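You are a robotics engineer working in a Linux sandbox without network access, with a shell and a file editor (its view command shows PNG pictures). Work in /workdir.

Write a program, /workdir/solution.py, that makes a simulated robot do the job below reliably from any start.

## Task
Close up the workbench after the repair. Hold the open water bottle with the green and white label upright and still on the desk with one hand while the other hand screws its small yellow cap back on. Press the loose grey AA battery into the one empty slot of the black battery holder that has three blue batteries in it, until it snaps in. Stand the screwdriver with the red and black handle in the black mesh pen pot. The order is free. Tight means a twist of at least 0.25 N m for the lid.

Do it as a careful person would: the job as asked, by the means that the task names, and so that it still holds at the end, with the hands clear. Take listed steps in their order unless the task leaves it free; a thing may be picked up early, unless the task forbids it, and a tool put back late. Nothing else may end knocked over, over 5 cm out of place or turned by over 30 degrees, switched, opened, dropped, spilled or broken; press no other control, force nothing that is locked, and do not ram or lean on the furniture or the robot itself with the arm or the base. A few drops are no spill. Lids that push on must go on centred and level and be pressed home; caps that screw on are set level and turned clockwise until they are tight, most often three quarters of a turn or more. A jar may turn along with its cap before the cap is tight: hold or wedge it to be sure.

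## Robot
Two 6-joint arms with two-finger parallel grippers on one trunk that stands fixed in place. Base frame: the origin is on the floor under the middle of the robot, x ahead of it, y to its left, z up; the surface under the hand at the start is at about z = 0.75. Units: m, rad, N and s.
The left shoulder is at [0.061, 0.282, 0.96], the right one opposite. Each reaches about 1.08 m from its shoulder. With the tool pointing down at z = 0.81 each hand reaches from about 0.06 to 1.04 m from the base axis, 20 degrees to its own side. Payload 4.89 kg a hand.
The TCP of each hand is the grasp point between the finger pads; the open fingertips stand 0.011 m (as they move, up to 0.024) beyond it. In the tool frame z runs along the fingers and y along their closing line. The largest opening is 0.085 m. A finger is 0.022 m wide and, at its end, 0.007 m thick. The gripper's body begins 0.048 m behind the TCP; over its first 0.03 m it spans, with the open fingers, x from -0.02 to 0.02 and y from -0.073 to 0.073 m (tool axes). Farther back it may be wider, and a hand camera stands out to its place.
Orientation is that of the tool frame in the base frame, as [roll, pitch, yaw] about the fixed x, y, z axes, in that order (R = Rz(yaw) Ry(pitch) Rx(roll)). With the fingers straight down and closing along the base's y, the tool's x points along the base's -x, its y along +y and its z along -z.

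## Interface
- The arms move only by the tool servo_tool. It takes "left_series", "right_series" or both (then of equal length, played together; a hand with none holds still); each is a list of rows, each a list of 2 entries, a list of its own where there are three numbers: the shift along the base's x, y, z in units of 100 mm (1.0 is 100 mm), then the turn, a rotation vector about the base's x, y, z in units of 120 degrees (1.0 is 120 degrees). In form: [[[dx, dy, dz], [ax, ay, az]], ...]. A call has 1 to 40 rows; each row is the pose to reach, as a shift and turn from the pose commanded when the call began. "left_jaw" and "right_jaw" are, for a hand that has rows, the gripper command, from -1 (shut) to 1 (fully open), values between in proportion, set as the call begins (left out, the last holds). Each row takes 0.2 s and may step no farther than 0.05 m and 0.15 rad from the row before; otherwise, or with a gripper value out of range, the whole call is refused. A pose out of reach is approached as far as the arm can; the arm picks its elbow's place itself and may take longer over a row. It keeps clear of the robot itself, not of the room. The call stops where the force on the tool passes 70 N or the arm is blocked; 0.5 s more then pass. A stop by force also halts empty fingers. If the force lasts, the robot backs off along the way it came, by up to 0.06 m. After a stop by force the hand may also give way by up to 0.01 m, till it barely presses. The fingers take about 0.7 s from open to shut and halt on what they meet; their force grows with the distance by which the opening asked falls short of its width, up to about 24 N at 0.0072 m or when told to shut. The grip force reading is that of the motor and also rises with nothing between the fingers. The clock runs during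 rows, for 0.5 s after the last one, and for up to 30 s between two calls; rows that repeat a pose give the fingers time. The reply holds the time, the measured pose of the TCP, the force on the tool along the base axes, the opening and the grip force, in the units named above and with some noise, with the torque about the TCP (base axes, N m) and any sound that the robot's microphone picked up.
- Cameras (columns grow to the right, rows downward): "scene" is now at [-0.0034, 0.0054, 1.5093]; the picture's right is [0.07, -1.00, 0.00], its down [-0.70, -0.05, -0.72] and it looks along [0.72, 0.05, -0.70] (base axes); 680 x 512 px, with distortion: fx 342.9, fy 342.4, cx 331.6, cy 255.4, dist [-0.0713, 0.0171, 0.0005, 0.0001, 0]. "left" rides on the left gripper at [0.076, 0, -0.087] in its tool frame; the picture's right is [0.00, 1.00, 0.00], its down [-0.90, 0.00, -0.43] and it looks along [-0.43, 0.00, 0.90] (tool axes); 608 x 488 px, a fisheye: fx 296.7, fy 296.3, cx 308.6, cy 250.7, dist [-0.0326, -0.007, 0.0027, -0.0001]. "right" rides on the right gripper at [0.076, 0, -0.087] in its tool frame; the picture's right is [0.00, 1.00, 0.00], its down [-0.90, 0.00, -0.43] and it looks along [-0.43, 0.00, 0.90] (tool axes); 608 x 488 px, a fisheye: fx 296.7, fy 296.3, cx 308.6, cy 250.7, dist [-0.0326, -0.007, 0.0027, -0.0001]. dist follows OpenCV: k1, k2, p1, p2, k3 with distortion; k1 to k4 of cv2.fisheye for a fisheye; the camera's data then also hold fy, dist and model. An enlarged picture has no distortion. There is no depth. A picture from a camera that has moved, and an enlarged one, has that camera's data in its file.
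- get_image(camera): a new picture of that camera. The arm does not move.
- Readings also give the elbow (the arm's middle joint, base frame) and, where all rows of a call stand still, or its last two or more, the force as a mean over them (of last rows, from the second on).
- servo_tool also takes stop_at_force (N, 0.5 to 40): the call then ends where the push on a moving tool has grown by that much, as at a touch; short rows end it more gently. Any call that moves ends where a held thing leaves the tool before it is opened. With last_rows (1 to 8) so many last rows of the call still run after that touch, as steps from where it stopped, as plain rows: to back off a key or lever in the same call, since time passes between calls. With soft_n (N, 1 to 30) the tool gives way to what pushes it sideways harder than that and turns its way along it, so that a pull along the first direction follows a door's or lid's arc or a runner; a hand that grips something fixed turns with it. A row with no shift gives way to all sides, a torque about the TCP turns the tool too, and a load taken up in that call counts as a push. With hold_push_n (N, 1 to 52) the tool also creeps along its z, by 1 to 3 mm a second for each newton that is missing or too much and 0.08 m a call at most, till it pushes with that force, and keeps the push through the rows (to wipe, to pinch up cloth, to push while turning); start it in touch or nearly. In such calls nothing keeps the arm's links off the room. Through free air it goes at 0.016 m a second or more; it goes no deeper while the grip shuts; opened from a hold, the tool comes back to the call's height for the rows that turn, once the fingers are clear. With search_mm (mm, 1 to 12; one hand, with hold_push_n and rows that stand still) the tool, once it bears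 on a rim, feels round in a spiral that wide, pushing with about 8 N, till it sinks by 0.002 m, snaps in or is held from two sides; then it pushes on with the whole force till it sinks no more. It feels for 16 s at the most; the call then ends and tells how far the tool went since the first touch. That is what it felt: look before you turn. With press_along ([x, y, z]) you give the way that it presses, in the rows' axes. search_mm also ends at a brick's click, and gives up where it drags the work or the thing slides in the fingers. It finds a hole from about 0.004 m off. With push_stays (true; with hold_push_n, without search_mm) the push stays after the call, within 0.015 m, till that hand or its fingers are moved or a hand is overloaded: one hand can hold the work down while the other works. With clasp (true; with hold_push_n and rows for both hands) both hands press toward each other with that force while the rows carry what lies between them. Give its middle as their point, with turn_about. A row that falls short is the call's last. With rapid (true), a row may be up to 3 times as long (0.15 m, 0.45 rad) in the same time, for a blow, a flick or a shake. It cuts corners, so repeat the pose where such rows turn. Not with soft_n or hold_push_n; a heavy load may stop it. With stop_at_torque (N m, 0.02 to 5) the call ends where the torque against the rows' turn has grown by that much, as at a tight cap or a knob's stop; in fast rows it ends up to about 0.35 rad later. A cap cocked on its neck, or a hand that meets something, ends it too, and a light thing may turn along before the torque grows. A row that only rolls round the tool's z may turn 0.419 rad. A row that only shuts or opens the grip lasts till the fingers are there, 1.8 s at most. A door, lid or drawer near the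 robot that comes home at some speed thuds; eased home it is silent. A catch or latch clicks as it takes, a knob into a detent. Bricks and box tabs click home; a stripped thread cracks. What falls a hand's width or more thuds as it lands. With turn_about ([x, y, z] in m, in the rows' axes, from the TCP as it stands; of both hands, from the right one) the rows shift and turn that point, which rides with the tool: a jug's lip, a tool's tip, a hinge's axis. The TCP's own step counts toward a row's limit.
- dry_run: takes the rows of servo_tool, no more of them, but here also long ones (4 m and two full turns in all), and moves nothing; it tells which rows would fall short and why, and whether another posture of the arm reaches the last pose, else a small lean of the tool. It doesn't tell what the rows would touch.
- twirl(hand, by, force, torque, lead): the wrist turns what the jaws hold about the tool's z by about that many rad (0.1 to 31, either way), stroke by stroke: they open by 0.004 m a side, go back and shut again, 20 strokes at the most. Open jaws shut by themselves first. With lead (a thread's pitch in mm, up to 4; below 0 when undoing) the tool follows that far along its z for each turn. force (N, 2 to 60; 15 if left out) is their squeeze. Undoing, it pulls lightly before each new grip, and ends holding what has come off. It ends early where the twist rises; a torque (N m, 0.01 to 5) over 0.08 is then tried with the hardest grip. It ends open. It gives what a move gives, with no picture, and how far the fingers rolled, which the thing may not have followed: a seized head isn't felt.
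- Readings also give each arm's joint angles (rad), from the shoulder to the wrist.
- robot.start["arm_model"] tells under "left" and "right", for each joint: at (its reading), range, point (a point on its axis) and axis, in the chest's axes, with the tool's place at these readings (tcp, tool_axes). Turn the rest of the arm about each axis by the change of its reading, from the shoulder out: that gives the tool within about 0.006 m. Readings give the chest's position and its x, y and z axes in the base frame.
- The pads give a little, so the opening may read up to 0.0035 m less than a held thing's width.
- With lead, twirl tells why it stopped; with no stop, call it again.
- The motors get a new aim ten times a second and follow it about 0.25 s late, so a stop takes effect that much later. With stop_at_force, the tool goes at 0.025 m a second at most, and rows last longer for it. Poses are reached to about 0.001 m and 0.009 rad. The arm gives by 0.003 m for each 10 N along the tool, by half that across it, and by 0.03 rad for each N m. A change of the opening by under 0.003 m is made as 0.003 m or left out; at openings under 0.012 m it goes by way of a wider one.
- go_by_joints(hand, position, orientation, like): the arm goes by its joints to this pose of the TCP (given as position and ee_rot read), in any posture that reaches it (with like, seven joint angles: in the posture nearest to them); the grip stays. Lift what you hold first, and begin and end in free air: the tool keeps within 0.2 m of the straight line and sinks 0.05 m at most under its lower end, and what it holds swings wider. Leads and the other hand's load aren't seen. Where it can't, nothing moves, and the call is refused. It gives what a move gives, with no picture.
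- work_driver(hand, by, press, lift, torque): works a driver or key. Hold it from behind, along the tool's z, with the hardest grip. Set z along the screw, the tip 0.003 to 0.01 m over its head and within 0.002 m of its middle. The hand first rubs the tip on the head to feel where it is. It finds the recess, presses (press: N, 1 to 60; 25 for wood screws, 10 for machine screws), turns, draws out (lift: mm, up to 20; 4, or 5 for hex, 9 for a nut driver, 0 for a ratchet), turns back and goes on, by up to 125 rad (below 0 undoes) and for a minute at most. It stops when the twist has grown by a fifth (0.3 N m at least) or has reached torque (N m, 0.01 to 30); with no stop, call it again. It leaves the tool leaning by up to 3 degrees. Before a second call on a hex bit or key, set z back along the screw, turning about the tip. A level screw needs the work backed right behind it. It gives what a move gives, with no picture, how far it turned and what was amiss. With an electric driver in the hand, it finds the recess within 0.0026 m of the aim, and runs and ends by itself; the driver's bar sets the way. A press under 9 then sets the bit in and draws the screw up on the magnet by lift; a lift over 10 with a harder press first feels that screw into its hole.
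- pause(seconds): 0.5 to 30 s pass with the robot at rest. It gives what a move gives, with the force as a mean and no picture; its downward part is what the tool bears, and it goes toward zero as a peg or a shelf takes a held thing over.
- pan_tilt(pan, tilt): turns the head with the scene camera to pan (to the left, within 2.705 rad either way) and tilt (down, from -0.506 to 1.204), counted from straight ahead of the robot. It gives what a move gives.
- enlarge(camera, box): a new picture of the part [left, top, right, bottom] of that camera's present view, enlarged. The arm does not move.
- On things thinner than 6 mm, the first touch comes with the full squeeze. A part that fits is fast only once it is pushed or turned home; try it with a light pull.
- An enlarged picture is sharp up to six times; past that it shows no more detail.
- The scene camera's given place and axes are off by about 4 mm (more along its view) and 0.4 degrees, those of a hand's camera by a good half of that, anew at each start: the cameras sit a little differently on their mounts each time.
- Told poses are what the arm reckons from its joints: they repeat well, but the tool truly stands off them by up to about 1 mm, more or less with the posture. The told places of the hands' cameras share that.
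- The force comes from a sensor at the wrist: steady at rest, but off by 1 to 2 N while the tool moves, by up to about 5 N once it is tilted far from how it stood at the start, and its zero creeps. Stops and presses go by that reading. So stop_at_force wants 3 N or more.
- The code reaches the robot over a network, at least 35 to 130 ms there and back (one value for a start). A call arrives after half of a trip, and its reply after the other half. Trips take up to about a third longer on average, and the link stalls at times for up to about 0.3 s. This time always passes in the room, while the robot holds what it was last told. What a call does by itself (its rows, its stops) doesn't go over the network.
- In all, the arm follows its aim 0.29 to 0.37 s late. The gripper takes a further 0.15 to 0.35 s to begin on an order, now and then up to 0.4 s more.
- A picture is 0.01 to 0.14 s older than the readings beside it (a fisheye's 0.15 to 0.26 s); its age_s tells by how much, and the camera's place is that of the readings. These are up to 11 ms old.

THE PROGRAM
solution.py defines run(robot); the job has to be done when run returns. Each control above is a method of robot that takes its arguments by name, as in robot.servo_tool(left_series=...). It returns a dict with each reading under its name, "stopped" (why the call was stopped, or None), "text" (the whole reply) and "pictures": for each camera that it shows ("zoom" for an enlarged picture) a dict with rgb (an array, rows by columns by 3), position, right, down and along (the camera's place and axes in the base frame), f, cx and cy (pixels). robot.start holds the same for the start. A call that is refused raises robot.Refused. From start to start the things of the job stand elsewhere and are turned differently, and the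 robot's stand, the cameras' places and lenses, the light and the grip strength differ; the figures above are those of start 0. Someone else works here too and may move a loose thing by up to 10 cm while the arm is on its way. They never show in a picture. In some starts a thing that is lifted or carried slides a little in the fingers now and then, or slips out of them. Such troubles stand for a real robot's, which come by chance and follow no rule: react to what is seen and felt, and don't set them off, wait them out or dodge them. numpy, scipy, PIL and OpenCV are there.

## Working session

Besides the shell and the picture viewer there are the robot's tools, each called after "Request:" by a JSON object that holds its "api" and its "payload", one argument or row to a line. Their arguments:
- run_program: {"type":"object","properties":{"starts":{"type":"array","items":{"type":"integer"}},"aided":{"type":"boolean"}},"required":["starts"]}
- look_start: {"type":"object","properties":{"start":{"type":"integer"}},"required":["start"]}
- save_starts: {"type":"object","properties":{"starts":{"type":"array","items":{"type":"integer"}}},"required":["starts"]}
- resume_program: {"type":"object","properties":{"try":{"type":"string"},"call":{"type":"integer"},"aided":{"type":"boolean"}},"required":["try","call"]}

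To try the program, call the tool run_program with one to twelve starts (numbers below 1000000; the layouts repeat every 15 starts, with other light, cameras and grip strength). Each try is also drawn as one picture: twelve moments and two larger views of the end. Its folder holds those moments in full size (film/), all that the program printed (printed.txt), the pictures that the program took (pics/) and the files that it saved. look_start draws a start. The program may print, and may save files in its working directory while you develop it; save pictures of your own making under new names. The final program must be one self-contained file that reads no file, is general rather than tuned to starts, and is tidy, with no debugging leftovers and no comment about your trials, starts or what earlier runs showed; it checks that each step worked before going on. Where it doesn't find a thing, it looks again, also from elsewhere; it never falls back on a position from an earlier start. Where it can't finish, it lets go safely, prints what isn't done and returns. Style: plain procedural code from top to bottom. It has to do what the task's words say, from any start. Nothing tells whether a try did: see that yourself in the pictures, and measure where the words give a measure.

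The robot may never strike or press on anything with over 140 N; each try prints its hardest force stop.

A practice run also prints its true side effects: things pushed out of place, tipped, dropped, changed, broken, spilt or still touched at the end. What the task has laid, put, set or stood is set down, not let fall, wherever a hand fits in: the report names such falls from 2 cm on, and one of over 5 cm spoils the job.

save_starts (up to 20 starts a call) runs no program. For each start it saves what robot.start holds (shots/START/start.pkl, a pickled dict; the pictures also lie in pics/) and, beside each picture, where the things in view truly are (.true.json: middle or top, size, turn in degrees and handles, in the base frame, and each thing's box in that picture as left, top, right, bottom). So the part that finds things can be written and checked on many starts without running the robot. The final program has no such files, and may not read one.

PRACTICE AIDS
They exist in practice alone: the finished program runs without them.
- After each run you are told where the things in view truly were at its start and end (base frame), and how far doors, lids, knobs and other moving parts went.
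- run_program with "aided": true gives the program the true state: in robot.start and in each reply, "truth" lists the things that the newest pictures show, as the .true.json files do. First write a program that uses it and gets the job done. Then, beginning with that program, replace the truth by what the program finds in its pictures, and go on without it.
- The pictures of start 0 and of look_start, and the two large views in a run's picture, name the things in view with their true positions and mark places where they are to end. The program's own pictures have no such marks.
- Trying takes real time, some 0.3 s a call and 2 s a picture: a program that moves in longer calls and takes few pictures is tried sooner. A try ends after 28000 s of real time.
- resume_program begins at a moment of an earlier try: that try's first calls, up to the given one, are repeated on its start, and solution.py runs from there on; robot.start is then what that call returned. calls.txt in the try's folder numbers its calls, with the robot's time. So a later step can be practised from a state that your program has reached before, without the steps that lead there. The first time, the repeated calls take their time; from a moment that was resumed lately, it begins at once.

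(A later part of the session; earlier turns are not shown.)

```bash
cd /workdir && ls && ls runs/017_start0 | head -30 && cat runs/017_start0/dev.txt | head -150
```

```text
__pycache__
build.sh
dev
dev_old1
pics
runs
shots
solution.py
start0
calls.txt
dev.txt
film
film.png
log.pkl
pics
printed.txt
solution.py
v000_look_down.png
v001_look_down.png
v002_look_down.png
v003_look_down.png
v004_look_down.png
v005_look_down.png
v006_look_down.png
v007_look_down.png
v008_look_down.png
v009_look_down.png
v010_search_further.png
v011_search_further.png
v012_search_further.png
v013_search_further.png
v014_look_down.png
v015_sight.png
v016_sight.png
v017_close_view.png
v018_close_view.png
v019_look_down.png
v020_sight.png
v021_sight.png
  26.4 map_desk (np.float64(0.665), array([-0.64,  0.66]), 184, {'left': array([-0.09, -0.06]), 'right': array([-0.02,  0.01]), 'scene': array([0., 0.])})
  67.0 grain_matches 826
  67.0 fit_mount (array([-4.5, -3.3,  7.7]), array([ 0.19, -0.05,  0.03]))
  67.0 grain_matches 1799
  67.0 fit_mount (array([ 1. ,  0.7, -3.6]), array([ 0.24, -0.17, -0.11]))
  67.0 find v5 l battery reach 0.270 sure 1.05 err [-0.4  0. ] 0.0
  67.0 find v6 l pot reach 0.270 sure 2.33 err [-1.4  0.5] 0.0
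  67.0 find v6 l cap reach 0.270 sure 1.53 err [-0.6  0.4] 0.0
  67.0 find v6 l battery reach 0.270 sure 0.96 err [0.  0.2] 0.0
  67.0 find v8 r screwdriver reach 0.270 sure 2.24 err [0.4 2. ] -1.2
  67.0 find v9 r cap reach 0.270 sure 1.63 err [0.5 0.4] 0.0
 103.6 find v12 s bottle reach 0.270 sure 3.28 err [12.4  6.8] 0.0
 103.6 survey DONE cpu 32
 107.5 plan_hold ('left', 'room 0.030', array([ 0.88, -0.32, -0.36]), array([-0.34,  0.12, -0.93]))
 107.5 plan_hold ('right', 'room 0.030', array([ 0.72,  0.6 , -0.36]), array([-0.27, -0.23, -0.93]))
 113.2 find v14 r battery reach 0.010 sure 1.79 err [0.6 1.8] -0.8
 113.2 find v14 r pot reach 0.010 sure 1.58 err [2.1 1.1] 0.0
 113.2 find v14 r bottle reach 0.010 sure 2.43 err [ 0.4 -0.6] 0.0
 113.2 find v14 r cap reach 0.010 sure 1.59 err [0.1 1. ] 0.0
 113.2 plan_grasp ('right', 'room 0.028', array([ 0.,  0., -1.]), array([-0.77,  0.64,  0.  ]))
 117.6 find v15 r cap reach 0.008 sure 1.54 err [0.5 0.5] 0.0
 119.8 find v16 r cap reach 0.008 sure 1.57 err [ 0.5 -0.4] 0.0
 122.6 feel_towards (False, array([-0.4, -0. ,  0.3]), 'tip', np.float64(5.5), 'held', None)
 126.2 follow v18 cap slid [ 0. -0.  0.] -0.2 deg q 0.99 elev 89.7 err [-0.5  0.2 -0.2] tilt 0 at [0.51, -0.01, 0.781]
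 132.4 find v19 r battery reach 0.010 sure 1.88 err [0.2 1.2] -0.8
 132.4 find v19 r pot reach 0.010 sure 2.01 err [-0.9  2. ] 0.0
 132.4 find v19 r bottle reach 0.010 sure 1.55 err [-0.1  0.3] 0.0
 132.4 find v20 r bottle reach 0.008 sure 1.74 err [-0.5  0.3] 0.0
 132.4 plan_hold ('left', 'room 0.030', array([ 0.81, -0.47, -0.36]), array([-0.31,  0.18, -0.93]))
 144.2 find v21 r bottle reach 0.008 sure 2.02 err [-0.1 -0.1] 0.0
 146.8 find v22 r bottle reach 0.008 sure 2.02 err [-0.1 -0.1] 0.0
 150.9 feel_towards (False, array([0.7, 0.8, 0.1]), 'tip', np.float64(95.9), 'held', None)
 158.8 find v23 r bottle reach 0.008 sure 2.02 err [-0.1  0.3] 0.0
 158.8 follow v24 cap slid [ 0.2 -0.  -0.1] 0.5 deg q 0.79 elev 89.5 err [-0.7  0.1 -0.6] tilt 0 at [0.571, 0.132, 1.028]
 164.2 follow v25 cap slid [ 0.1 -0.  -0.1] -0.1 deg q 0.86 elev 89.7 err [-0.4 -0.2  0.4] tilt 0 at [0.571, 0.131, 0.988]
 173.0     servo_tool ['stopped in row 16 (right hand): the force on the tool changed by as much as was asked; the']
 173.0 feel_towards (True, array([0.2, 0.1, 7. ]), 'tip', np.float64(209.1), 'held', np.float64(213.0))
 173.0 follow v26 cap slid [ 0.  -0.  -0.1] 0.9 deg q 0.76 elev 88.9 err [-0.4  0.1 -0. ] tilt 0 at [0.572, 0.132, 0.963]
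 185.6     servo_tool ['stopped in row 16 (right hand): the force on the tool changed by as much as was asked; the']
 185.6 feel_towards (True, array([-0.1,  0.1, 12.2]), 'tip', np.float64(219.7), 'held', None)
 185.6 touch_top 219.7
 218.4     twirl ['fingers rolled: 4.294', 'strokes: 4', 'stopped: the twist at the wrist rose to the torque asked for']
 228.4 tighten (True, array([0.02, 0.05, 0.34]), array([ 0.4, -0.3, -0.2]))
 241.6     servo_tool ['stopped in row 20 (right hand): the force on the tool changed by as much as was asked; the']
 241.6 feel_towards (True, array([ 0.2, -0.1,  9. ]), 'tip', np.float64(216.5), 'held', None)
 241.6 touch_top 216.5
 243.6 cap_bottle DONE cpu 39
 263.7 TRUE MOVE battery [0.57, 0.23, 0.757] seen at 173 -> [0.909, 0.365, 0.762] -58.0 0
 263.7 find v27 l holder reach 0.270 sure 2.63 err [ 0.2 -1.6] -0.3
 276.7 TRUE MOVE battery [0.909, 0.365, 0.762] seen at 264 -> [0.57, 0.23, 0.757] -90.0 0
 276.7 find v28 l bottle reach 0.010 sure 5.93 err [-0.5 -0.8] 0.0
 276.7 find v28 l battery reach 0.010 sure 1.27 err [-0.2 -0.4] -0.8
 276.7 plan_grasp ('left', 'room 0.024', array([ 0.,  0., -1.]), array([0.01, 1.  , 0.  ]))
 281.8 find v29 l battery reach 0.008 sure 1.09 err [-1.6 -0.8] 0.0
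 286.7 find v30 l battery reach 0.008 sure 0.92 err [-1.6 -1.2] 0.0
 292.2 feel_towards (False, array([-0.6, -0.2,  1. ]), 'tip', np.float64(4.7), 'held', None)
 295.8 follow v32 battery slid [ 0.1 -0.  -0.1] 0.1 deg q 0.97 elev -0.1 err [-0.9 -0.1 -0.2] tilt 9 at [0.568, 0.23, 0.782]
 295.8 rim_darkness 0.46
 295.8 SAY Could not yet fit the battery: the left hand cannot get over the desk there.
 312.6 feel_towards (False, array([-0.1,  0.4,  0.3]), 'tip', np.float64(-11.4), 'held', np.float64(-7.5))
 312.6 SAY While clearing the hands: the desk was not felt.
 328.7 feel_towards (False, array([-0. ,  0.4, -0.4]), 'tip', np.float64(-12.1), 'held', np.float64(-8.2))
 328.7 SAY While clearing the hands: the desk was not felt.
 361.1 find v34 l bottle reach 0.270 sure 1.18 err [ 84.2 448.7] 0.0
 361.1 find v35 l bottle reach 0.270 sure 1.06 err [ 84.2 404.7] 0.0
 361.1 find v36 l bottle reach 0.270 sure 2.40 err [-2.4 -4. ] 0.0
 361.1 find v36 l pot reach 0.270 sure 2.22 err [-0.5 -0.1] 0.0
 361.1 find v38 r screwdriver reach 0.270 sure 2.36 err [0.2 2.8] -1.2
 494.9 SAY The battery was not found.
 494.9 plan_grasp ('left', 'room 0.030', array([ 0.18, -0.62, -0.77]), array([ 0.21, -0.74,  0.64]))
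 494.9 plan_pot ('left', 'room 0.030', array([ 0.55, -0.28, -0.79]), array([-0.66,  0.43, -0.61]))
 494.9 plan_grasp ('right', 'room 0.030', array([ 0.18, -0.62, -0.77]), array([ 0.21, -0.74,  0.64]))
 494.9 plan_pot ('right', 'room 0.030', array([ 0.55,  0.28, -0.79]), array([-0.66, -0.43, -0.61]))
 508.8 find v56 r pot reach 0.010 sure 1.79 err [ 0.6 -1.6] 0.0
 508.8 find v56 r screwdriver reach 0.010 sure 2.33 err [0.6 2.2] -1.2
 508.8 plan_grasp ('right', 'room 0.030', array([ 0.18, -0.62, -0.77]), array([ 0.21, -0.74,  0.64]))
 518.3 find v57 r screwdriver reach 0.008 sure 1.70 err [-0.6  2.8] -1.2
 524.2 find v58 r screwdriver reach 0.008 sure 1.78 err [-0.6  2.6] -1.2
 528.7 feel_towards (False, array([0.6, 0.1, 0.5]), 'tip', np.float64(4.4), 'held', None)
 532.9 follow v60 screwdriver slid [ 0. -0. -0.] -0.1 deg q 0.98 elev -0.2 err [-2.8 -1.3 -1.7] tilt 0 at [0.519, -0.353, 0.784]
 540.0 find v61 r bottle reach 0.010 sure 0.00 err [-17.  -18.6] 0.0
 540.0 find v61 r bottle reach 0.140 sure 0.00 err [ 116.2 -112. ] 0.0
 540.0 find v61 r pot reach 0.010 sure 1.04 err [-0.3 -2.7] 0.0
 540.0 follow v62 screwdriver slid [-0.  -0.1  0. ] 0.1 deg q 0.91 elev -39.9 err [-3.  -1.7 -1.9] tilt 40 at [0.581, -0.116, 1.052]
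 540.0 plan_pot ('right', 'room 0.030', array([ 0.55,  0.28, -0.79]), array([-0.66, -0.43, -0.62]))
 551.2 follow v63 screwdriver slid [-0.  -0.2  0.3] 0.9 deg q 0.87 elev -76.2 err [-2.5 -2.  -1.4] tilt 78 at [0.598, -0.067, 0.946]
 556.3 find v64 l pot reach 0.008 sure 0.36 err [-2.7 -0.3] 0.0
 556.3 find v65 l pot reach 0.010 sure 0.37 err [-2.9 -0.1] 0.0
 556.3 find v65 l pot reach 0.140 sure 0.37 err [-2.9 -0.1] 0.0
 562.7     servo_tool ['stopped in row 26 (right hand): the force on the tool changed by as much as was asked; the']
 562.7 feel_towards (True, array([-0.1,  0.7, 18.1]), 'tip', np.float64(119.9), 'held', np.float64(77.4))
 562.7 find v66 l pot reach 0.008 sure 0.39 err [-2.4 -0.6] 0.0
 562.7 find v67 l pot reach 0.010 sure 0.39 err [-2.7 -0.3] 0.0
 562.7 find v67 l pot reach 0.140 sure 0.38 err [-35.6 -59.3] 0.0
 569.0 TRUE MOVE screwdriver [0.598, -0.066, 0.825] seen at 563 -> [0.594, -0.074, 0.815] 39.0 58
 569.0 red_over_pot True
 569.0 stand_screwdriver DONE cpu 113
 580.6 feel_towards (False, array([ 0.4,  0.1, -0.6]), 'tip', np.float64(-12.4), 'held', np.float64(-8.4))
 580.6 SAY While clearing the hands: the desk was not felt.
 601.4 feel_towards (False, array([ 0.1, -0.6, -0.4]), 'tip', np.float64(-12.1), 'held', np.float64(-8.2))
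 601.4 SAY While clearing the hands: the desk was not felt.
 603.0     servo_tool ['heard: thud']
 603.0 SAY Could not yet fit the battery: the battery was not found.
 641.5 find v69 l bottle reach 0.270 sure 0.91 err [  1.9 493.1] 0.0
 641.5 find v70 l bottle reach 0.270 sure 1.01 err [ 83.3 405. ] 0.0
 641.5 find v71 l bottle reach 0.270 sure 5.93 err [-0.9 -1.4] 0.0
 641.5 find v71 l pot reach 0.270 sure 1.84 err [-0.5  0.5] 0.0
 721.9 TRUE MOVE battery [0.329, 0.073, 1.091] seen at 569 -> [0.774, 0.688, 0.766] -92.0 0
 754.7 SAY The battery was not found.
 765.5 SAY Could not yet fit the battery: the battery was not found.
 798.6 find v92 l bottle reach 0.270 sure 1.10 err [ 84.4 405.4] 0.0
 798.6 find v93 l bottle reach 0.270 sure 5.94 err [-0.6 -1.4] 0.0
 798.6 find v93 l pot reach 0.270 sure 1.92 err [-0.5  0.5] 0.0
 912.4 SAY The battery was not found.
 923.7 SAY Could not yet fit the battery: the battery was not found.
 956.2 find v114 l bottle reach 0.270 sure 1.06 err [ 85.3 405.4] 0.0
 956.2 find v115 l bottle reach 0.270 sure 5.93 err [-1.1 -1.4] 0.0
 956.2 find v115 l pot reach 0.270 sure 1.89 err [-0.9  0.9] 0.0
1070.5 SAY The battery was not found.
1081.2 SAY Could not yet fit the battery: the battery was not found.
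1084.4 SAY Not done: fit the battery.
```

```bash
cd /workdir && cat dev/p1_base.py
```

```text
"""Close up the workbench: cap the bottle, fit the battery, stand the screwdriver in the pot."""

import cv2
import numpy as np
from scipy.optimize import least_squares
from scipy.spatial.transform import Rotation

# ---------------------------------------------------------------- sizes (m) and state

HANDS = ("left", "right")
SIDE = {"left": 1.0, "right": -1.0}
OTHER = {"left": "right", "right": "left"}
UP = np.array([0.0, 0.0, 1.0])
FULL_OPENING = 0.085
JOINT_LOW = np.array([-2.967, -1.658, 0.035, -1.152, 0.0, -3.054])
JOINT_HIGH = np.array([2.967, 1.955, 2.862, 4.765, 2.967, 3.054])

BOTTLE_RADIUS, BOTTLE_HEIGHT = 0.032, 0.213
CAP_RADIUS, CAP_HEIGHT = 0.016, 0.013
CELL_RADIUS, CELL_LENGTH = 0.0072, 0.050
HOLDER_HEIGHT, SLOT_PITCH = 0.020, 0.0149
POT_RADIUS, POT_HEIGHT = 0.040, 0.098
DRIVER_LENGTH, HANDLE_RADIUS = 0.144, 0.0095
CLUTTER_HEIGHT = 0.21

state = {}   # the robot, its latest reading, what is known of the desk and the cameras' corrections
things = {}  # where each thing of the job was last seen: its middle "at" and its "axis"
loose = []   # the things that still stand or lie free on the desk
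held = {}    # what each hand carries: its "name", and its "at" and "axis" in the tool's frame


def require(condition, complaint):
    if not condition:
        raise RuntimeError(complaint)


# ---------------------------------------------------------------- geometry


def vec(*values):
    return np.array(values, float)


def unit(v):
    return v / np.linalg.norm(v)


def heading(angle):
    return vec(np.cos(angle), np.sin(angle), 0.0)


def bearing(v):
    return np.arctan2(v[1], v[0])


def level_distance(a, b):
    return np.linalg.norm((a - b)[:2])


def at_height(point, height):
    """The point over or under the given one that lies this high above the desk."""
    return vec(point[0], point[1], state["desk"] + height)


def turn(axis, angle):
    return Rotation.from_rotvec(axis * angle).as_matrix()


def tool_frame(camera_side, lean=0.0):
    """Fingers down with the camera toward a bearing; a positive lean lifts the camera's side."""
    x = heading(camera_side) * np.cos(lean) + UP * np.sin(lean)
    z = heading(camera_side) * np.sin(lean) - UP * np.cos(lean)
    return np.column_stack([x, np.cross(z, x), z])


def finger_reach(opening):
    """How far the fingertips stand beyond the TCP; the linkage pushes them out as it shuts."""
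    return 0.024 - 0.92 * (0.057 - np.sqrt(0.057 ** 2 - (opening / 2 - 0.005) ** 2))


# ---------------------------------------------------------------- the arms and their clearance


def arm_posture(hand, p, frame):
    """The six joint angles and the corners of the arm at a pose, or None out of reach."""
    s, along = SIDE[hand], frame[:, 2]
    shoulder = vec(0.06, 0.42 * s, 0.96)
    wrist = p - 0.242 * along
    spread = level_distance(wrist, shoulder)
    if spread < 0.14:
        return None
    swing = bearing(wrist - shoulder) + s * np.arcsin(0.134 / spread)
    ahead, across = heading(swing), heading(swing + np.pi / 2)
    pitch = np.arctan2(-along @ ahead, -along[2])
    link = ahead * np.cos(pitch) - UP * np.sin(pitch)
    fore = wrist - 0.1 * link + 0.134 * s * across
    out, rise = (fore - shoulder) @ ahead, fore[2] - shoulder[2]
    fold = (out ** 2 + rise ** 2 - 0.425 ** 2 - 0.392 ** 2) / (2 * 0.425 * 0.392)
    if abs(fold) > 1:
        return None
    bend = np.arccos(fold)
    lift = np.arctan2(out, rise) - np.arctan2(0.392 * np.sin(bend), 0.425 + 0.392 * np.cos(bend))
    joints = vec(-s * swing, lift, bend, lift + bend - pitch,
                 np.arccos(np.clip(-s * along @ across, -1, 1)),
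                 np.arctan2(-s * link @ frame[:, 1], -link @ frame[:, 0]))
    elbow = shoulder + 0.425 * (ahead * np.sin(lift) + UP * np.cos(lift))
    inward = -0.135 * s * across
    return joints, [shoulder, shoulder + inward, elbow + inward, elbow, fore, fore + inward, wrist]


def frame_of(hand, joints):
    """The tool's orientation at these joint angles."""
    s = SIDE[hand]
    return (turn(UP, -s * joints[0]) @ turn(vec(0, 1, 0), joints[1] + joints[2] - joints[3])
            @ turn(vec(s, 0, 0), joints[4] - np.pi / 2) @ turn(UP, s * joints[5]) @ tool_frame(np.pi))


def hand_balls(p, frame, opening):
    """The fingers (first four rows), gripper, camera and wrist as rows of x, y, z and radius."""
    half = opening / 2
    balls = [[x, s * (half + 0.003), finger_reach(opening) - 0.007, 0.007]
             for s in (1, -1) for x in (0.005, -0.005)]
    for s in (1, -1):
        balls += [[0, s * (half + 0.008), -0.008, 0.014], [0, s * (half + 0.014), -0.030, 0.020],
                  [0, s * (0.036 + 0.4 * half), -0.052, 0.020], [0, s * (0.046 + 0.2 * half), -0.070, 0.020],
                  [0, s * 0.018, -0.078, 0.030]]
    balls += [[0, 0, z, 0.041] for z in np.arange(-0.105, -0.27, -0.026)]
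    balls += [[0.082, 0, -0.101, 0.026], [0.055, 0, -0.120, 0.016]]
    balls = np.array(balls, float)
    balls[:, :3] = p + balls[:, :3] @ frame.T
    return balls


def arm_balls(corners):
    """The links between the corners as rows of x, y, z and radius, from the shoulder out."""
    links = zip(corners, corners[1:], (0.06, 0.052, 0.057, 0.041, 0.043, 0.043), (3, 10, 3, 11, 4, 3))
    return np.vstack([np.c_[np.linspace(a, b, count), np.full(count, radius)] for a, b, radius, count in links])


def load_balls(hand, p, frame):
    """What a hand carries as rows of x, y, z and radius."""
    if hand not in held:
        return np.zeros((0, 4))
    half, radius = {"cap": (0.0, 0.018), "battery": (0.018, 0.009), "screwdriver": (0.063, 0.011)}[held[hand]["name"]]
    middles = held[hand]["at"] + np.linspace(-half, half, 7)[:, None] * held[hand]["axis"]
    return np.c_[p + middles @ frame.T, np.full(7, radius)]


def body_balls(hand, p, frame, opening):
    posture = arm_posture(hand, p, frame)
    links = [arm_balls(posture[1])] if posture else []
    return np.vstack([hand_balls(p, frame, opening), *links, load_balls(hand, p, frame)])


def posts(ignore):
    """The loose things on the desk as upright cylinders: rows of x, y, radius and height."""
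    shapes = {"bottle": [(0, 0.033, 0.15), (0, 0.027, 0.175), (0, 0.019, 0.219)],
              "pot": [(0, 0.042, 0.10)] + [(0, 0.06, 0.14)] * state["potted"], "cap": [(0, 0.017, 0.014)],
              "battery": [(along, 0.009, 0.015) for along in (-0.018, -0.006, 0.006, 0.018)],
              "screwdriver": [(along, 0.012, 0.02) for along in np.linspace(-0.063, 0.063, 8)]}
    rows = []
    for name, thing in things.items():
        if name in shapes and name not in ignore:
            for along, radius, height in shapes[name]:
                middle = thing["at"] + along * thing["axis"]
                rows.append([middle[0], middle[1], radius, height])
    return np.array(rows).reshape(-1, 4)


def gap_to_posts(balls, cylinders):
    out = np.linalg.norm(balls[:, None, :2] - cylinders[:, :2], axis=2) - cylinders[:, 2]
    over = balls[:, None, 2] - state["desk"] - cylinders[:, 3]
    gaps = np.hypot(np.maximum(out, 0), np.maximum(over, 0)) + np.minimum(np.maximum(out, over), 0)
    return np.min(gaps - balls[:, 3:], initial=1.0)


def gap_between(balls, others):
    return np.min(np.linalg.norm(balls[:, None, :3] - others[:, :3], axis=2) - balls[:, 3:] - others[:, 3])


def surroundings(hand, ignore=()):
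    """What a hand has to keep clear of: the loose things, the clutter behind them, the other arm."""
    other = OTHER[hand]
    return {"posts": posts(ignore), "back": state["back"],
            "other": body_balls(other, *pose(other), reading(other, "opening"))}


def clearance(hand, p, frame, opening, around):
    """The least room (m) that the arm has at a pose; closeness to a joint's limit counts as little room."""
    posture = arm_posture(hand, p, frame)
    if posture is None:
        return -1.0
    joints, corners = posture
    gripper, arm = hand_balls(p, frame, opening), arm_balls(corners)
    carried = load_balls(hand, p, frame)
    outer = np.vstack([gripper, arm[16:], carried])
    over_desk = outer[:, 2] - state["desk"]
    before, above = around["back"] - outer[:, 0], over_desk - CLUTTER_HEIGHT
    to_clutter = np.hypot(np.maximum(before, 0), np.maximum(above, 0)) + np.minimum(np.maximum(before, above), 0)
    stand = np.maximum(outer[:, 0] - 0.18, over_desk - 0.06)
    pedestal = np.array([[*corners[0][:2], 0.065, corners[0][2] + 0.06 - state["desk"]]])
    return min(0.25 * np.min(np.minimum(joints - JOINT_LOW, JOINT_HIGH - joints) - [0, 0, 0.03, 0.03, 0.2, 0.03]),
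               gap_to_posts(outer, around["posts"]),
               np.min(to_clutter - outer[:, 3]),
               np.min(stand - outer[:, 3]),
               np.min(gripper[14:, 2] - gripper[14:, 3]) - state["desk"],
               np.min(arm[:, 2] - arm[:, 3]) - state["desk"],
               gap_to_posts(np.vstack([gripper, arm[24:]]), pedestal),
               gap_between(np.vstack([gripper, arm[28:]]), arm[:10]),
               gap_between(gripper[:14], arm[16:27]),
               gap_between(gripper[-2:], arm[16:27]),
               gap_between(np.vstack([gripper, arm, carried]), around["other"]))


# ---------------------------------------------------------------- moving


def command(name, **arguments):
    reply = getattr(state["robot"], name)(**arguments)
    if "left_position" in reply:
        state["reading"] = reply
    return reply


def reading(hand, name):
    return np.array(state["reading"][hand + "_" + name], float)


def pose(hand):
    return reading(hand, "position"), Rotation.from_euler("xyz", reading(hand, "ee_rot")).as_matrix()


def play(hand, poses, **options):
    """Send poses as rows, in as many calls as it takes; the last reply tells of a stop."""
    for first in range(0, len(poses), 28):
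        p0, frame0 = pose(hand)
        rows = [[((p - p0) / 0.1).tolist(),
                 (Rotation.from_matrix(frame @ frame0.T).as_rotvec() / np.radians(120)).tolist()]
                for p, frame in poses[first:first + 28]]
        reply = command("servo_tool", **{hand + "_series": rows}, **options)
        if reply["stopped"]:
            break
    return reply


def straight(start, end, step):
    """Poses along the line between two poses, the end included."""
    spin = Rotation.from_matrix(end[1] @ start[1].T).as_rotvec()
    count = int(max(np.linalg.norm(end[0] - start[0]) / step, np.linalg.norm(spin) / 0.08)) + 1
    return [(start[0] + (end[0] - start[0]) * k / count, turn(spin, k / count) @ start[1])
            for k in range(1, count + 1)]


def sweep(hand, start, end, step):
    """Like straight, but the tool turns the way round that its joints allow."""
    postures = arm_posture(hand, *start), arm_posture(hand, *end)
    if None in postures:
        return None
    first, change = postures[0][0], postures[1][0] - postures[0][0]
    spin = abs(change[0]) + abs(change[1] + change[2] - change[3]) + abs(change[4]) + abs(change[5])
    count = int(max(np.linalg.norm(end[0] - start[0]) / step, spin / 0.1)) + 1
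    return [(start[0] + (end[0] - start[0]) * k / count, frame_of(hand, first + change * k / count))
            for k in range(1, count + 1)]


def move(hand, p, frame=None, step=0.02):
    """Go straight to a pose, and fail if something stops the arm."""
    end = (p, pose(hand)[1] if frame is None else frame)
    reply = play(hand, straight(pose(hand), end, step) + [end])
    require(not reply["stopped"], f"the {hand} hand was stopped: {reply['stopped']}")


def settle(hand, p, frame):
    """Go straight to a pose and trim away what the arm falls short of it."""
    for _ in range(3):
        move(hand, p, frame, step=0.012)
        here, facing = pose(hand)
        if np.linalg.norm(here - p) < 0.0006 and Rotation.from_matrix(facing @ frame.T).magnitude() < 0.008:
            break


def feel_towards(hand, p, force=4.0, step=0.002, frame=None):
    """Creep toward a point; True if the hand touched something on the way."""
    end = (p, pose(hand)[1] if frame is None else frame)
    return bool(play(hand, straight(pose(hand), end, step), stop_at_force=force)["stopped"])


def hold_still(hand, rows=3, **options):
    return command("servo_tool", **{hand + "_series": [[[0, 0, 0], [0, 0, 0]]] * rows}, **options)


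def set_jaw(hand, opening):
    """Ask for an opening; gives the one that the fingers reach."""
    hold_still(hand, 2, **{hand + "_jaw": float(np.clip(2 * opening / FULL_OPENING - 1, -1, 1))})
    return float(reading(hand, "opening"))


def home_pose(hand):
    return vec(0.46, 0.36 * SIDE[hand], state["desk"] + 0.40), tool_frame(np.pi)


def route(hand, start, end, opening, around, step):
    """The lowest way between two poses that leaves enough room: its least room and its poses."""
    ends = [clearance(hand, *place, opening, around) for place in (start, end)]
    wanted = min(0.025, min(ends) - 0.003)
    best = (-np.inf, None)
    for by_home in (False, True):
        for height in (-np.inf, 0.10, 0.16, 0.22, 0.28, 0.34, 0.40):
            raised = [(vec(p[0], p[1], max(p[2], state["desk"] + height)), frame) for p, frame in (start, end)]
            stops = [start, raised[0]] + [home_pose(hand)] * by_home + [raised[1], end]
            legs = [sweep(hand, a, b, step) for a, b in zip(stops, stops[1:]) if b[0] is not a[0]]
            if None in legs:
                continue
            poses = [place for leg in legs for place in leg]
            postures = [arm_posture(hand, *place) for place in [start] + poses]
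            if None in postures or np.abs(np.diff([joints for joints, _ in postures], axis=0)).max() > 0.6:
                continue
            room = min(clearance(hand, *place, opening, around) for place in poses)
            if room >= wanted:
                return max(room, 0.0), poses
            if room > best[0]:
                best = (room, poses)
    return best


def travel(hand, p, frame, ignore=()):
    """Go to a pose round or over whatever stands in the way."""
    room, poses = route(hand, pose(hand), (p, frame), float(reading(hand, "opening")),
                        surroundings(hand, ignore), 0.02 if hand in held else 0.03)
    require(room >= 0, f"the {hand} hand has no clear way")
    reply = play(hand, poses + poses[-1:])
    require(not reply["stopped"], f"the {hand} hand was stopped: {reply['stopped']}")
    require(np.linalg.norm(pose(hand)[0] - p) < 0.01, f"the {hand} hand fell short")


def go_home(hand):
    travel(hand, *home_pose(hand))


def withdraw(hand, distance):
    p, frame = pose(hand)
    move(hand, p - distance * frame[:, 2], step=0.012)


def choose(hand, options, opening, around):
    """Of options (cost, poses), the one that best trades room against cost: its worth, room and poses."""
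    best = (-np.inf, -1.0, None)
    for cost, poses in sorted(options, key=lambda option: option[0]):
        room = 0.03
        for place in poses:
            if room - cost <= best[0]:
                break
            room = min(room, clearance(hand, *place, opening, around))
        if room - cost > best[0]:
            best = (room - cost, room, poses)
    return best


def wrist_cost(hand, p, frame):
    """A slight liking for postures with the wrist near the middle of its range."""
    posture = arm_posture(hand, p, frame)
    return 1.0 if posture is None else 0.0005 * abs(posture[0][5]) + 0.002 * abs(np.cos(posture[0][4]))
```

```bash
cd /workdir && cat dev/p2_cam.py dev/p3_see.py
```

```text
# ---------------------------------------------------------------- cameras

LENS_PLACE = vec(0.076, 0.0, -0.087)
LENS_AXES = np.array([[0.0, 1.0, 0.0], [-0.9022, 0.0, -0.4311], [-0.4311, 0.0, 0.9022]]).T


def mounted(view, mount):
    """A view with its camera shifted and turned a little, in the camera's own axes."""
    return dict(view, eye=view["eye"] + view["axes"] @ mount[:3], axes=view["axes"] @ turn(mount[3:], 1.0))


def project(view, points):
    local = (points - view["eye"]) @ view["axes"]
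    return local[..., :2] / np.maximum(local[..., 2:], 1e-3) * view["f"] + view["centre"]


def rays(view, pixels):
    flat = (pixels - view["centre"]) / view["f"]
    return np.concatenate([flat, np.ones_like(flat[..., :1])], axis=-1) @ view["axes"].T


def on_level(view, pixels, z):
    """Where the rays through these pixels meet a level plane."""
    way = rays(view, pixels)
    return view["eye"] + way * (z - view["eye"][2]) / np.minimum(way[..., 2:], -1e-3)


def enlarged(camera, middle, half):
    height, width = state["robot"].start["pictures"][camera]["rgb"].shape[:2]
    half = int(np.clip(half, 30, height / 2 - 1))
    u, v = int(np.clip(middle[0], half, width - half)), int(np.clip(middle[1], half, height - half))
    picture = command("enlarge", camera=camera, box=[u - half, v - half, u + half, v + half])["pictures"]["zoom"]
    return {"rgb": np.asarray(picture["rgb"]), "camera": camera, "eye": np.array(picture["position"]),
            "axes": np.column_stack([picture["right"], picture["down"], picture["along"]]),
            "f": picture["f"], "centre": vec(picture["cx"], picture["cy"])}


def hand_view(hand, point, radius):
    """An enlarged picture, from where the hand is, of a ball round a point."""
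    p, frame = pose(hand)
    lens = state["robot"].start["pictures"][hand]
    local = (frame.T @ (point - p) - LENS_PLACE) @ LENS_AXES
    off_axis = np.arctan2(np.linalg.norm(local[:2]), local[2])
    middle = vec(lens["cx"], lens["cy"]) + lens["f"] * off_axis * unit(local[:2] + 1e-9)
    view = enlarged(hand, middle, lens["f"] * np.arctan(radius / np.linalg.norm(local)))
    return mounted(dict(view, eye=p + frame @ LENS_PLACE, axes=frame @ LENS_AXES), state["mount"][hand])


def head_view(point, radius):
    """Turn the head to a point and take an enlarged picture of a ball round it."""
    lens = state["robot"].start["pictures"]["scene"]
    way = point - np.array(lens["position"])
    dip = np.arctan2(-way[2], np.linalg.norm(way[:2]))
    tilt = min(dip, 1.2)
    command("pan_tilt", pan=float(bearing(way)), tilt=float(tilt))
    middle = vec(lens["cx"], lens["cy"] + lens["f"] * np.tan(dip - tilt))
    return enlarged("scene", middle, lens["f"] * radius / np.linalg.norm(way))


def sample(view, image, points):
    """An image's values where these points show; NaN outside the picture."""
    pixels = project(view, points).astype(np.float32).reshape(len(points), -1, 2)
    return cv2.remap(image, pixels, None, cv2.INTER_LINEAR, borderValue=np.nan).reshape(points.shape[:-1])


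def level_grid(middle, count, pitch, height):
    """Points on a level plane, count of them to each side of the middle: rows along y, columns along x."""
    xs, ys = np.meshgrid(*[np.arange(-count, count + 1) * pitch] * 2)
    return at_height(middle, height) + np.dstack([xs, ys, 0 * xs])


def level_map(view, image, middle, count, pitch, height):
    """An image laid flat on such a plane."""
    blur = 0.35 * pitch * view["f"] / np.linalg.norm(at_height(middle, height) - view["eye"])
    return sample(view, cv2.GaussianBlur(image, (0, 0), blur), level_grid(middle, count, pitch, height))


def grain_matches(views, middle):
    """Where patches of the desk's grain show in pairs of views: rows of the two views and the two pixels."""
    grid, flats, found = level_grid(middle, 480, 0.0007, 0.0), [], []
    for view in views:
        flat = sample(view, np.log(view["rgb"].astype(np.float32).sum(axis=2) + 20), grid)
        flats.append(cv2.GaussianBlur(flat, (0, 0), 1.0) - cv2.GaussianBlur(flat, (0, 0), 4.0))
    for first, second in zip(*np.triu_indices(len(views), 1)):
        for row, column in np.mgrid[48:913:32, 48:913:32].reshape(2, -1).T:
            patch = flats[first][row - 22:row + 23, column - 22:column + 23]
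            window = flats[second][row - 46:row + 47, column - 46:column + 47]
            if grid[row, column, 0] > state["back"] - 0.015 or np.isnan(patch.sum() + window.sum()):
                continue
            fits = cv2.matchTemplate(window, patch, cv2.TM_CCOEFF_NORMED)
            _, best, _, (u, v) = cv2.minMaxLoc(fits)
            if best > 0.6 and 0 < min(u, v) and max(u, v) < 48:
                before, after = vec(fits[v, u - 1], fits[v - 1, u]), vec(fits[v, u + 1], fits[v + 1, u])
                shift = vec(u, v) - 24 + (before - after) / (2 * (before + after - 2 * best) - 1e-9)
                found.append([first, second, *project(views[first], grid[row, column]),
                              *project(views[second], grid[row, column] + 0.0007 * vec(*shift, 0))])
    return np.array(found).reshape(-1, 6)


def fit_mount(views, middle):
    """How a hand's camera sits off its nominal place, from views of the desk that have to agree."""
    pairs = grain_matches(views, middle)
    usual = np.repeat([0.003, 0.005], 3)

    def misfit(size):
        gaps = np.zeros((len(pairs), 3))
        for index, view in enumerate(views):
            for side, sign in ((0, 1), (1, -1)):
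                rows = pairs[:, side] == index
                pixels = pairs[rows, 2 + 2 * side:4 + 2 * side]
                gaps[rows] += sign * on_level(mounted(view, size * usual), pixels, state["desk"])
        return np.append(gaps[:, :2] / 0.0005, 0.1 * np.sqrt(len(pairs) + 100) * size)

    rough = least_squares(misfit, np.zeros(6), loss="soft_l1").x
    return least_squares(misfit, rough, loss="cauchy").x * usual


# ---------------------------------------------------------------- finding things in a picture

WOOD = vec(0.27, -0.10)  # the desk's red and blue against its green, as logarithms


def ramp(values, zero, one):
    return np.clip((values - zero) / (one - zero), 0, 1)


def light_and_hue(view, blur):
    """The logarithms of a picture's green, and of its red and blue against that, less the camera's cast."""
    logs = np.log(cv2.GaussianBlur(view["rgb"].astype(np.float32), (0, 0), blur) + 6)
    return logs[..., 1], logs[..., ::2] - logs[..., 1:2] - np.float32(state["cast"][view["camera"]])


def balance(views):
    """Take a camera's colour cast from the bare wood in its pictures."""
    hues, wood = np.vstack([light_and_hue(view, 3)[1][::8, ::8].reshape(-1, 2) for view in views]), WOOD
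    for radius in (0.14, 0.10, 0.08, 0.06, 0.06):
        wood = np.median(np.vstack([wood, hues[np.linalg.norm(hues - wood, axis=1) < radius]]), axis=0)
    state["cast"][views[0]["camera"]] += wood - WOOD


def colours(view):
    """Maps of how much each pixel has of the colours that tell the things apart."""
    if "colours" not in view:
        light, hue = light_and_hue(view, 0.8)
        a, b = hue[..., 0], hue[..., 1]
        green = ramp(-(a + b) / 2, -0.05, 0.08) * ramp(a, 0.28, 0.16)
        plain = ramp(a, 0.5, 0.4) * ramp(b, -0.36, -0.26) * ramp(b, 0.2, 0.12)
        view["colours"] = {
            "yellow": ramp(b, -0.3, -0.65) * ramp(a, 0.65, 0.5) * ramp(a, -0.2, -0.05),
            "red": ramp(a, 0.5, 0.8) * ramp(b, -0.45, -0.25),
            "blue": ramp(b, -0.1, 0.4) * ramp(a, 0.9, 0.7),
            "green": green, "plain": plain,
            "pale": np.maximum(plain * ramp(a - b, 0.4, 0.25), green),
            "grey": np.maximum(ramp(a - b, 0.6, 0.0), 0.8 * green),
            "dark": ramp(light, 5.5, 1.8)}
    return view["colours"]


def ring(inner, outer):
    return lambda u, v: np.minimum(np.hypot(u, v) - inner, outer - np.hypot(u, v))


def boxes(*limits):
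    return lambda u, v: np.max([np.min([u - u0, u1 - u, v - v0, v1 - v], axis=0) for u0, u1, v0, v1 in limits], axis=0)


def stripes(half_length, half_width, *middles):
    return [(-half_length, half_length, v - half_width, v + half_width) for v in middles]


# What each thing looks like, in mm along its axis (u) and to the left of it (v). Each mark is
# a colour, a height over the desk, where it is, where it is not, and the least contrast that counts.
# The holder's middle is its empty slot, and its axis points to that slot's plus end.
BLUE_CELLS = (14.9, -14.9, -29.8)
END_WALLS = [(25.5, 28, -36, 21), (-28, -25.5, -36, 21)]
MARKS = {
    "cap": [("yellow", 7, ring(-9, 17.5), ring(19, 28), 0.3), ("plain", 3, ring(23, 34), ring(-9, 14), 0.3)],
    "bottle": [("yellow", 200, ring(13.3, 16), ring(17.5, 24), 0.15),
               ("yellow", 200, ring(13.3, 16), ring(-9, 8), 0.15), ("pale", 90, ring(-9, 30), None, 0.2)],
    "capped": [("yellow", 210, ring(-9, 17), ring(19, 26), 0.3), ("pale", 90, ring(24, 30), None, 0.2)],
    "pot": [("grey", 4, ring(-9, 38), ring(42, 48), 0.1), ("dark", 96, ring(38.3, 40.5), ring(42, 45), 0.025),
            ("pale", 4, ring(-9, 36), None, 0.2)],
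    "screwdriver": [("red", 15, boxes((-55, -18, -7, 7)), boxes((-85, -60, -9, 9), (-2, 20, -9, 9)), 0.1),
                    ("dark", 10, boxes((-70, -15, -9.5, 9.5), (-15, 4, -7, 7)),
                     boxes((-70, 4, 12, 17), (-70, 4, -17, -12), (-83, -73, -9, 9), (6, 16, -9, 9)), 0.05),
                    ("grey", 9, boxes((8, 70, -1.5, 1.5)), boxes((8, 70, 3, 6), (8, 70, -6, -3)), 0.06)],
    "battery": [("green", 11, boxes(*stripes(24, 7, 0)), boxes(*stripes(34, 3, 12, -12)), 0.05),
                ("grey", 7, boxes(*stripes(24, 7.2, 0)), boxes(*stripes(24, 2.7, 10.3, -10.3)), 0.08),
                ("grey", 13, boxes((14, 24.5, -4, 4), (-24.5, -14, -4, 4)),
                 boxes((24.5, 32, -4, 4), (-32, -24.5, -4, 4)), 0.08),
                ("plain", 0, ring(30, 40), None, 0.2)],
    "holder": [("dark", 16, boxes(*stripes(23, 7, 0)), boxes(*stripes(24, 4.5, *BLUE_CELLS)), 0.04),
               ("dark", 14, boxes(*stripes(24, 1.2, 22.4, 7.4, -7.4, -22.4, -37.2)),
                boxes(*stripes(24, 4.5, *BLUE_CELLS)), 0.04),
               ("dark", 17, boxes(*END_WALLS), boxes(*stripes(24, 4.5, *BLUE_CELLS)), 0.04),
               ("blue", 16, boxes(*stripes(24.5, 6.5, *BLUE_CELLS)), boxes(*stripes(23, 6, 0), *END_WALLS), 0.08)]}
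SPAN = {"cap": 0.035, "bottle": 0.031, "capped": 0.031, "pot": 0.049, "screwdriver": 0.087, "battery": 0.041,
        "holder": 0.05}
TURNS = {"screwdriver": 360, "battery": 180, "holder": 360}
LEAST_FIT = {"cap": 0.55, "bottle": 0.15, "pot": 0.22, "screwdriver": 0.25, "battery": 0.25, "holder": 0.19}
MIDDLE_HEIGHT = {"cap": CAP_HEIGHT / 2, "bottle": 0.2, "pot": 0.05, "screwdriver": HANDLE_RADIUS,
                 "battery": CELL_RADIUS, "holder": 0.01}


def mean_and_spread(flat, area):
    kernel = (area / area.sum()).astype(np.float32)
    mean = cv2.filter2D(flat, -1, kernel)
    return mean, np.maximum(cv2.filter2D(flat ** 2, -1, kernel) - mean ** 2, 0)


def matches(view, look, middle, reach, pitch, angles, count=1):
    """The best fits (0 to 1) of a thing's marks within reach of a point, each with its place and angle."""
    cells, border = int(reach / pitch), int(SPAN[look] / pitch) + 1
    flats = [level_map(view, colours(view)[colour], middle, cells + border, pitch, height / 1000)
             for colour, height, *_ in MARKS[look]]
    allowed = cv2.blur(np.isfinite(flats[0]).astype(np.float32), (border + 1, border + 1)) > 0.99
    if look != "holder":
        allowed &= level_grid(middle, cells + border, pitch, 0.0)[..., 0] < state["back"] + 0.025
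    flats = np.nan_to_num(flats)
    xs, ys = np.meshgrid(*[np.arange(-border, border + 1) * pitch * 1000] * 2)
    fits = np.array([allowed] * len(angles), np.float32)
    for fit, angle in zip(fits, angles):
        u, v = xs * np.cos(angle) + ys * np.sin(angle), ys * np.cos(angle) - xs * np.sin(angle)
        for flat, (_, _, inside, outside, least) in zip(flats, MARKS[look]):
            (high, spread), (low, other) = [mean_and_spread(flat, ramp(shape(u, v), -500 * pitch, 500 * pitch))
                                            if shape else (0, 0) for shape in (inside, outside)]
            fit *= np.maximum(high - low, 0) / np.sqrt((high - low) ** 2 + 2 * (spread + other) + least ** 2)
    fits = fits[:, border:-border, border:-border]
    best, found = fits.max(axis=0), []
    for _ in range(count):
        _, peak, _, (column, row) = cv2.minMaxLoc(best)
        found.append((peak, middle + pitch * vec(column - cells, row - cells, 0), angles[fits[:, row, column].argmax()]))
        cv2.circle(best, (column, row), int(0.02 / pitch), 0, -1)
    return found


def detect(view, name, middle, reach):
    """The best find of a thing within reach of a point: how sure it is (1 is enough), and its place and axis."""
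    look, turns = "capped" if name == "bottle" and "cap" not in loose else name, name in TURNS
    angles = -np.radians(np.arange(0, TURNS.get(name, 1), 10))
    found = matches(view, look, middle, reach, 0.0022 if turns else 0.0015, angles, 4)
    for pitch, spread in ((0.001, 2.5), (0.0004, 0.8)):
        swings = np.radians(spread * np.arange(-2 * turns, 2 * turns + 1))
        found = [max((matches(view, look, at, 4.5 * pitch, pitch, angle + swings)[0]
                      for fit, at, angle in found if fit >= 0.3 * found[0][0]), key=lambda find: find[0])]
    fit, at, angle = found[0]
    axis = heading(angle) if turns else UP
    if name == "battery" and name in things and axis @ things[name]["axis"] < 0:
        axis = -axis
    return fit / LEAST_FIT[name], {"at": at_height(at, MIDDLE_HEIGHT[name]), "axis": axis}
```

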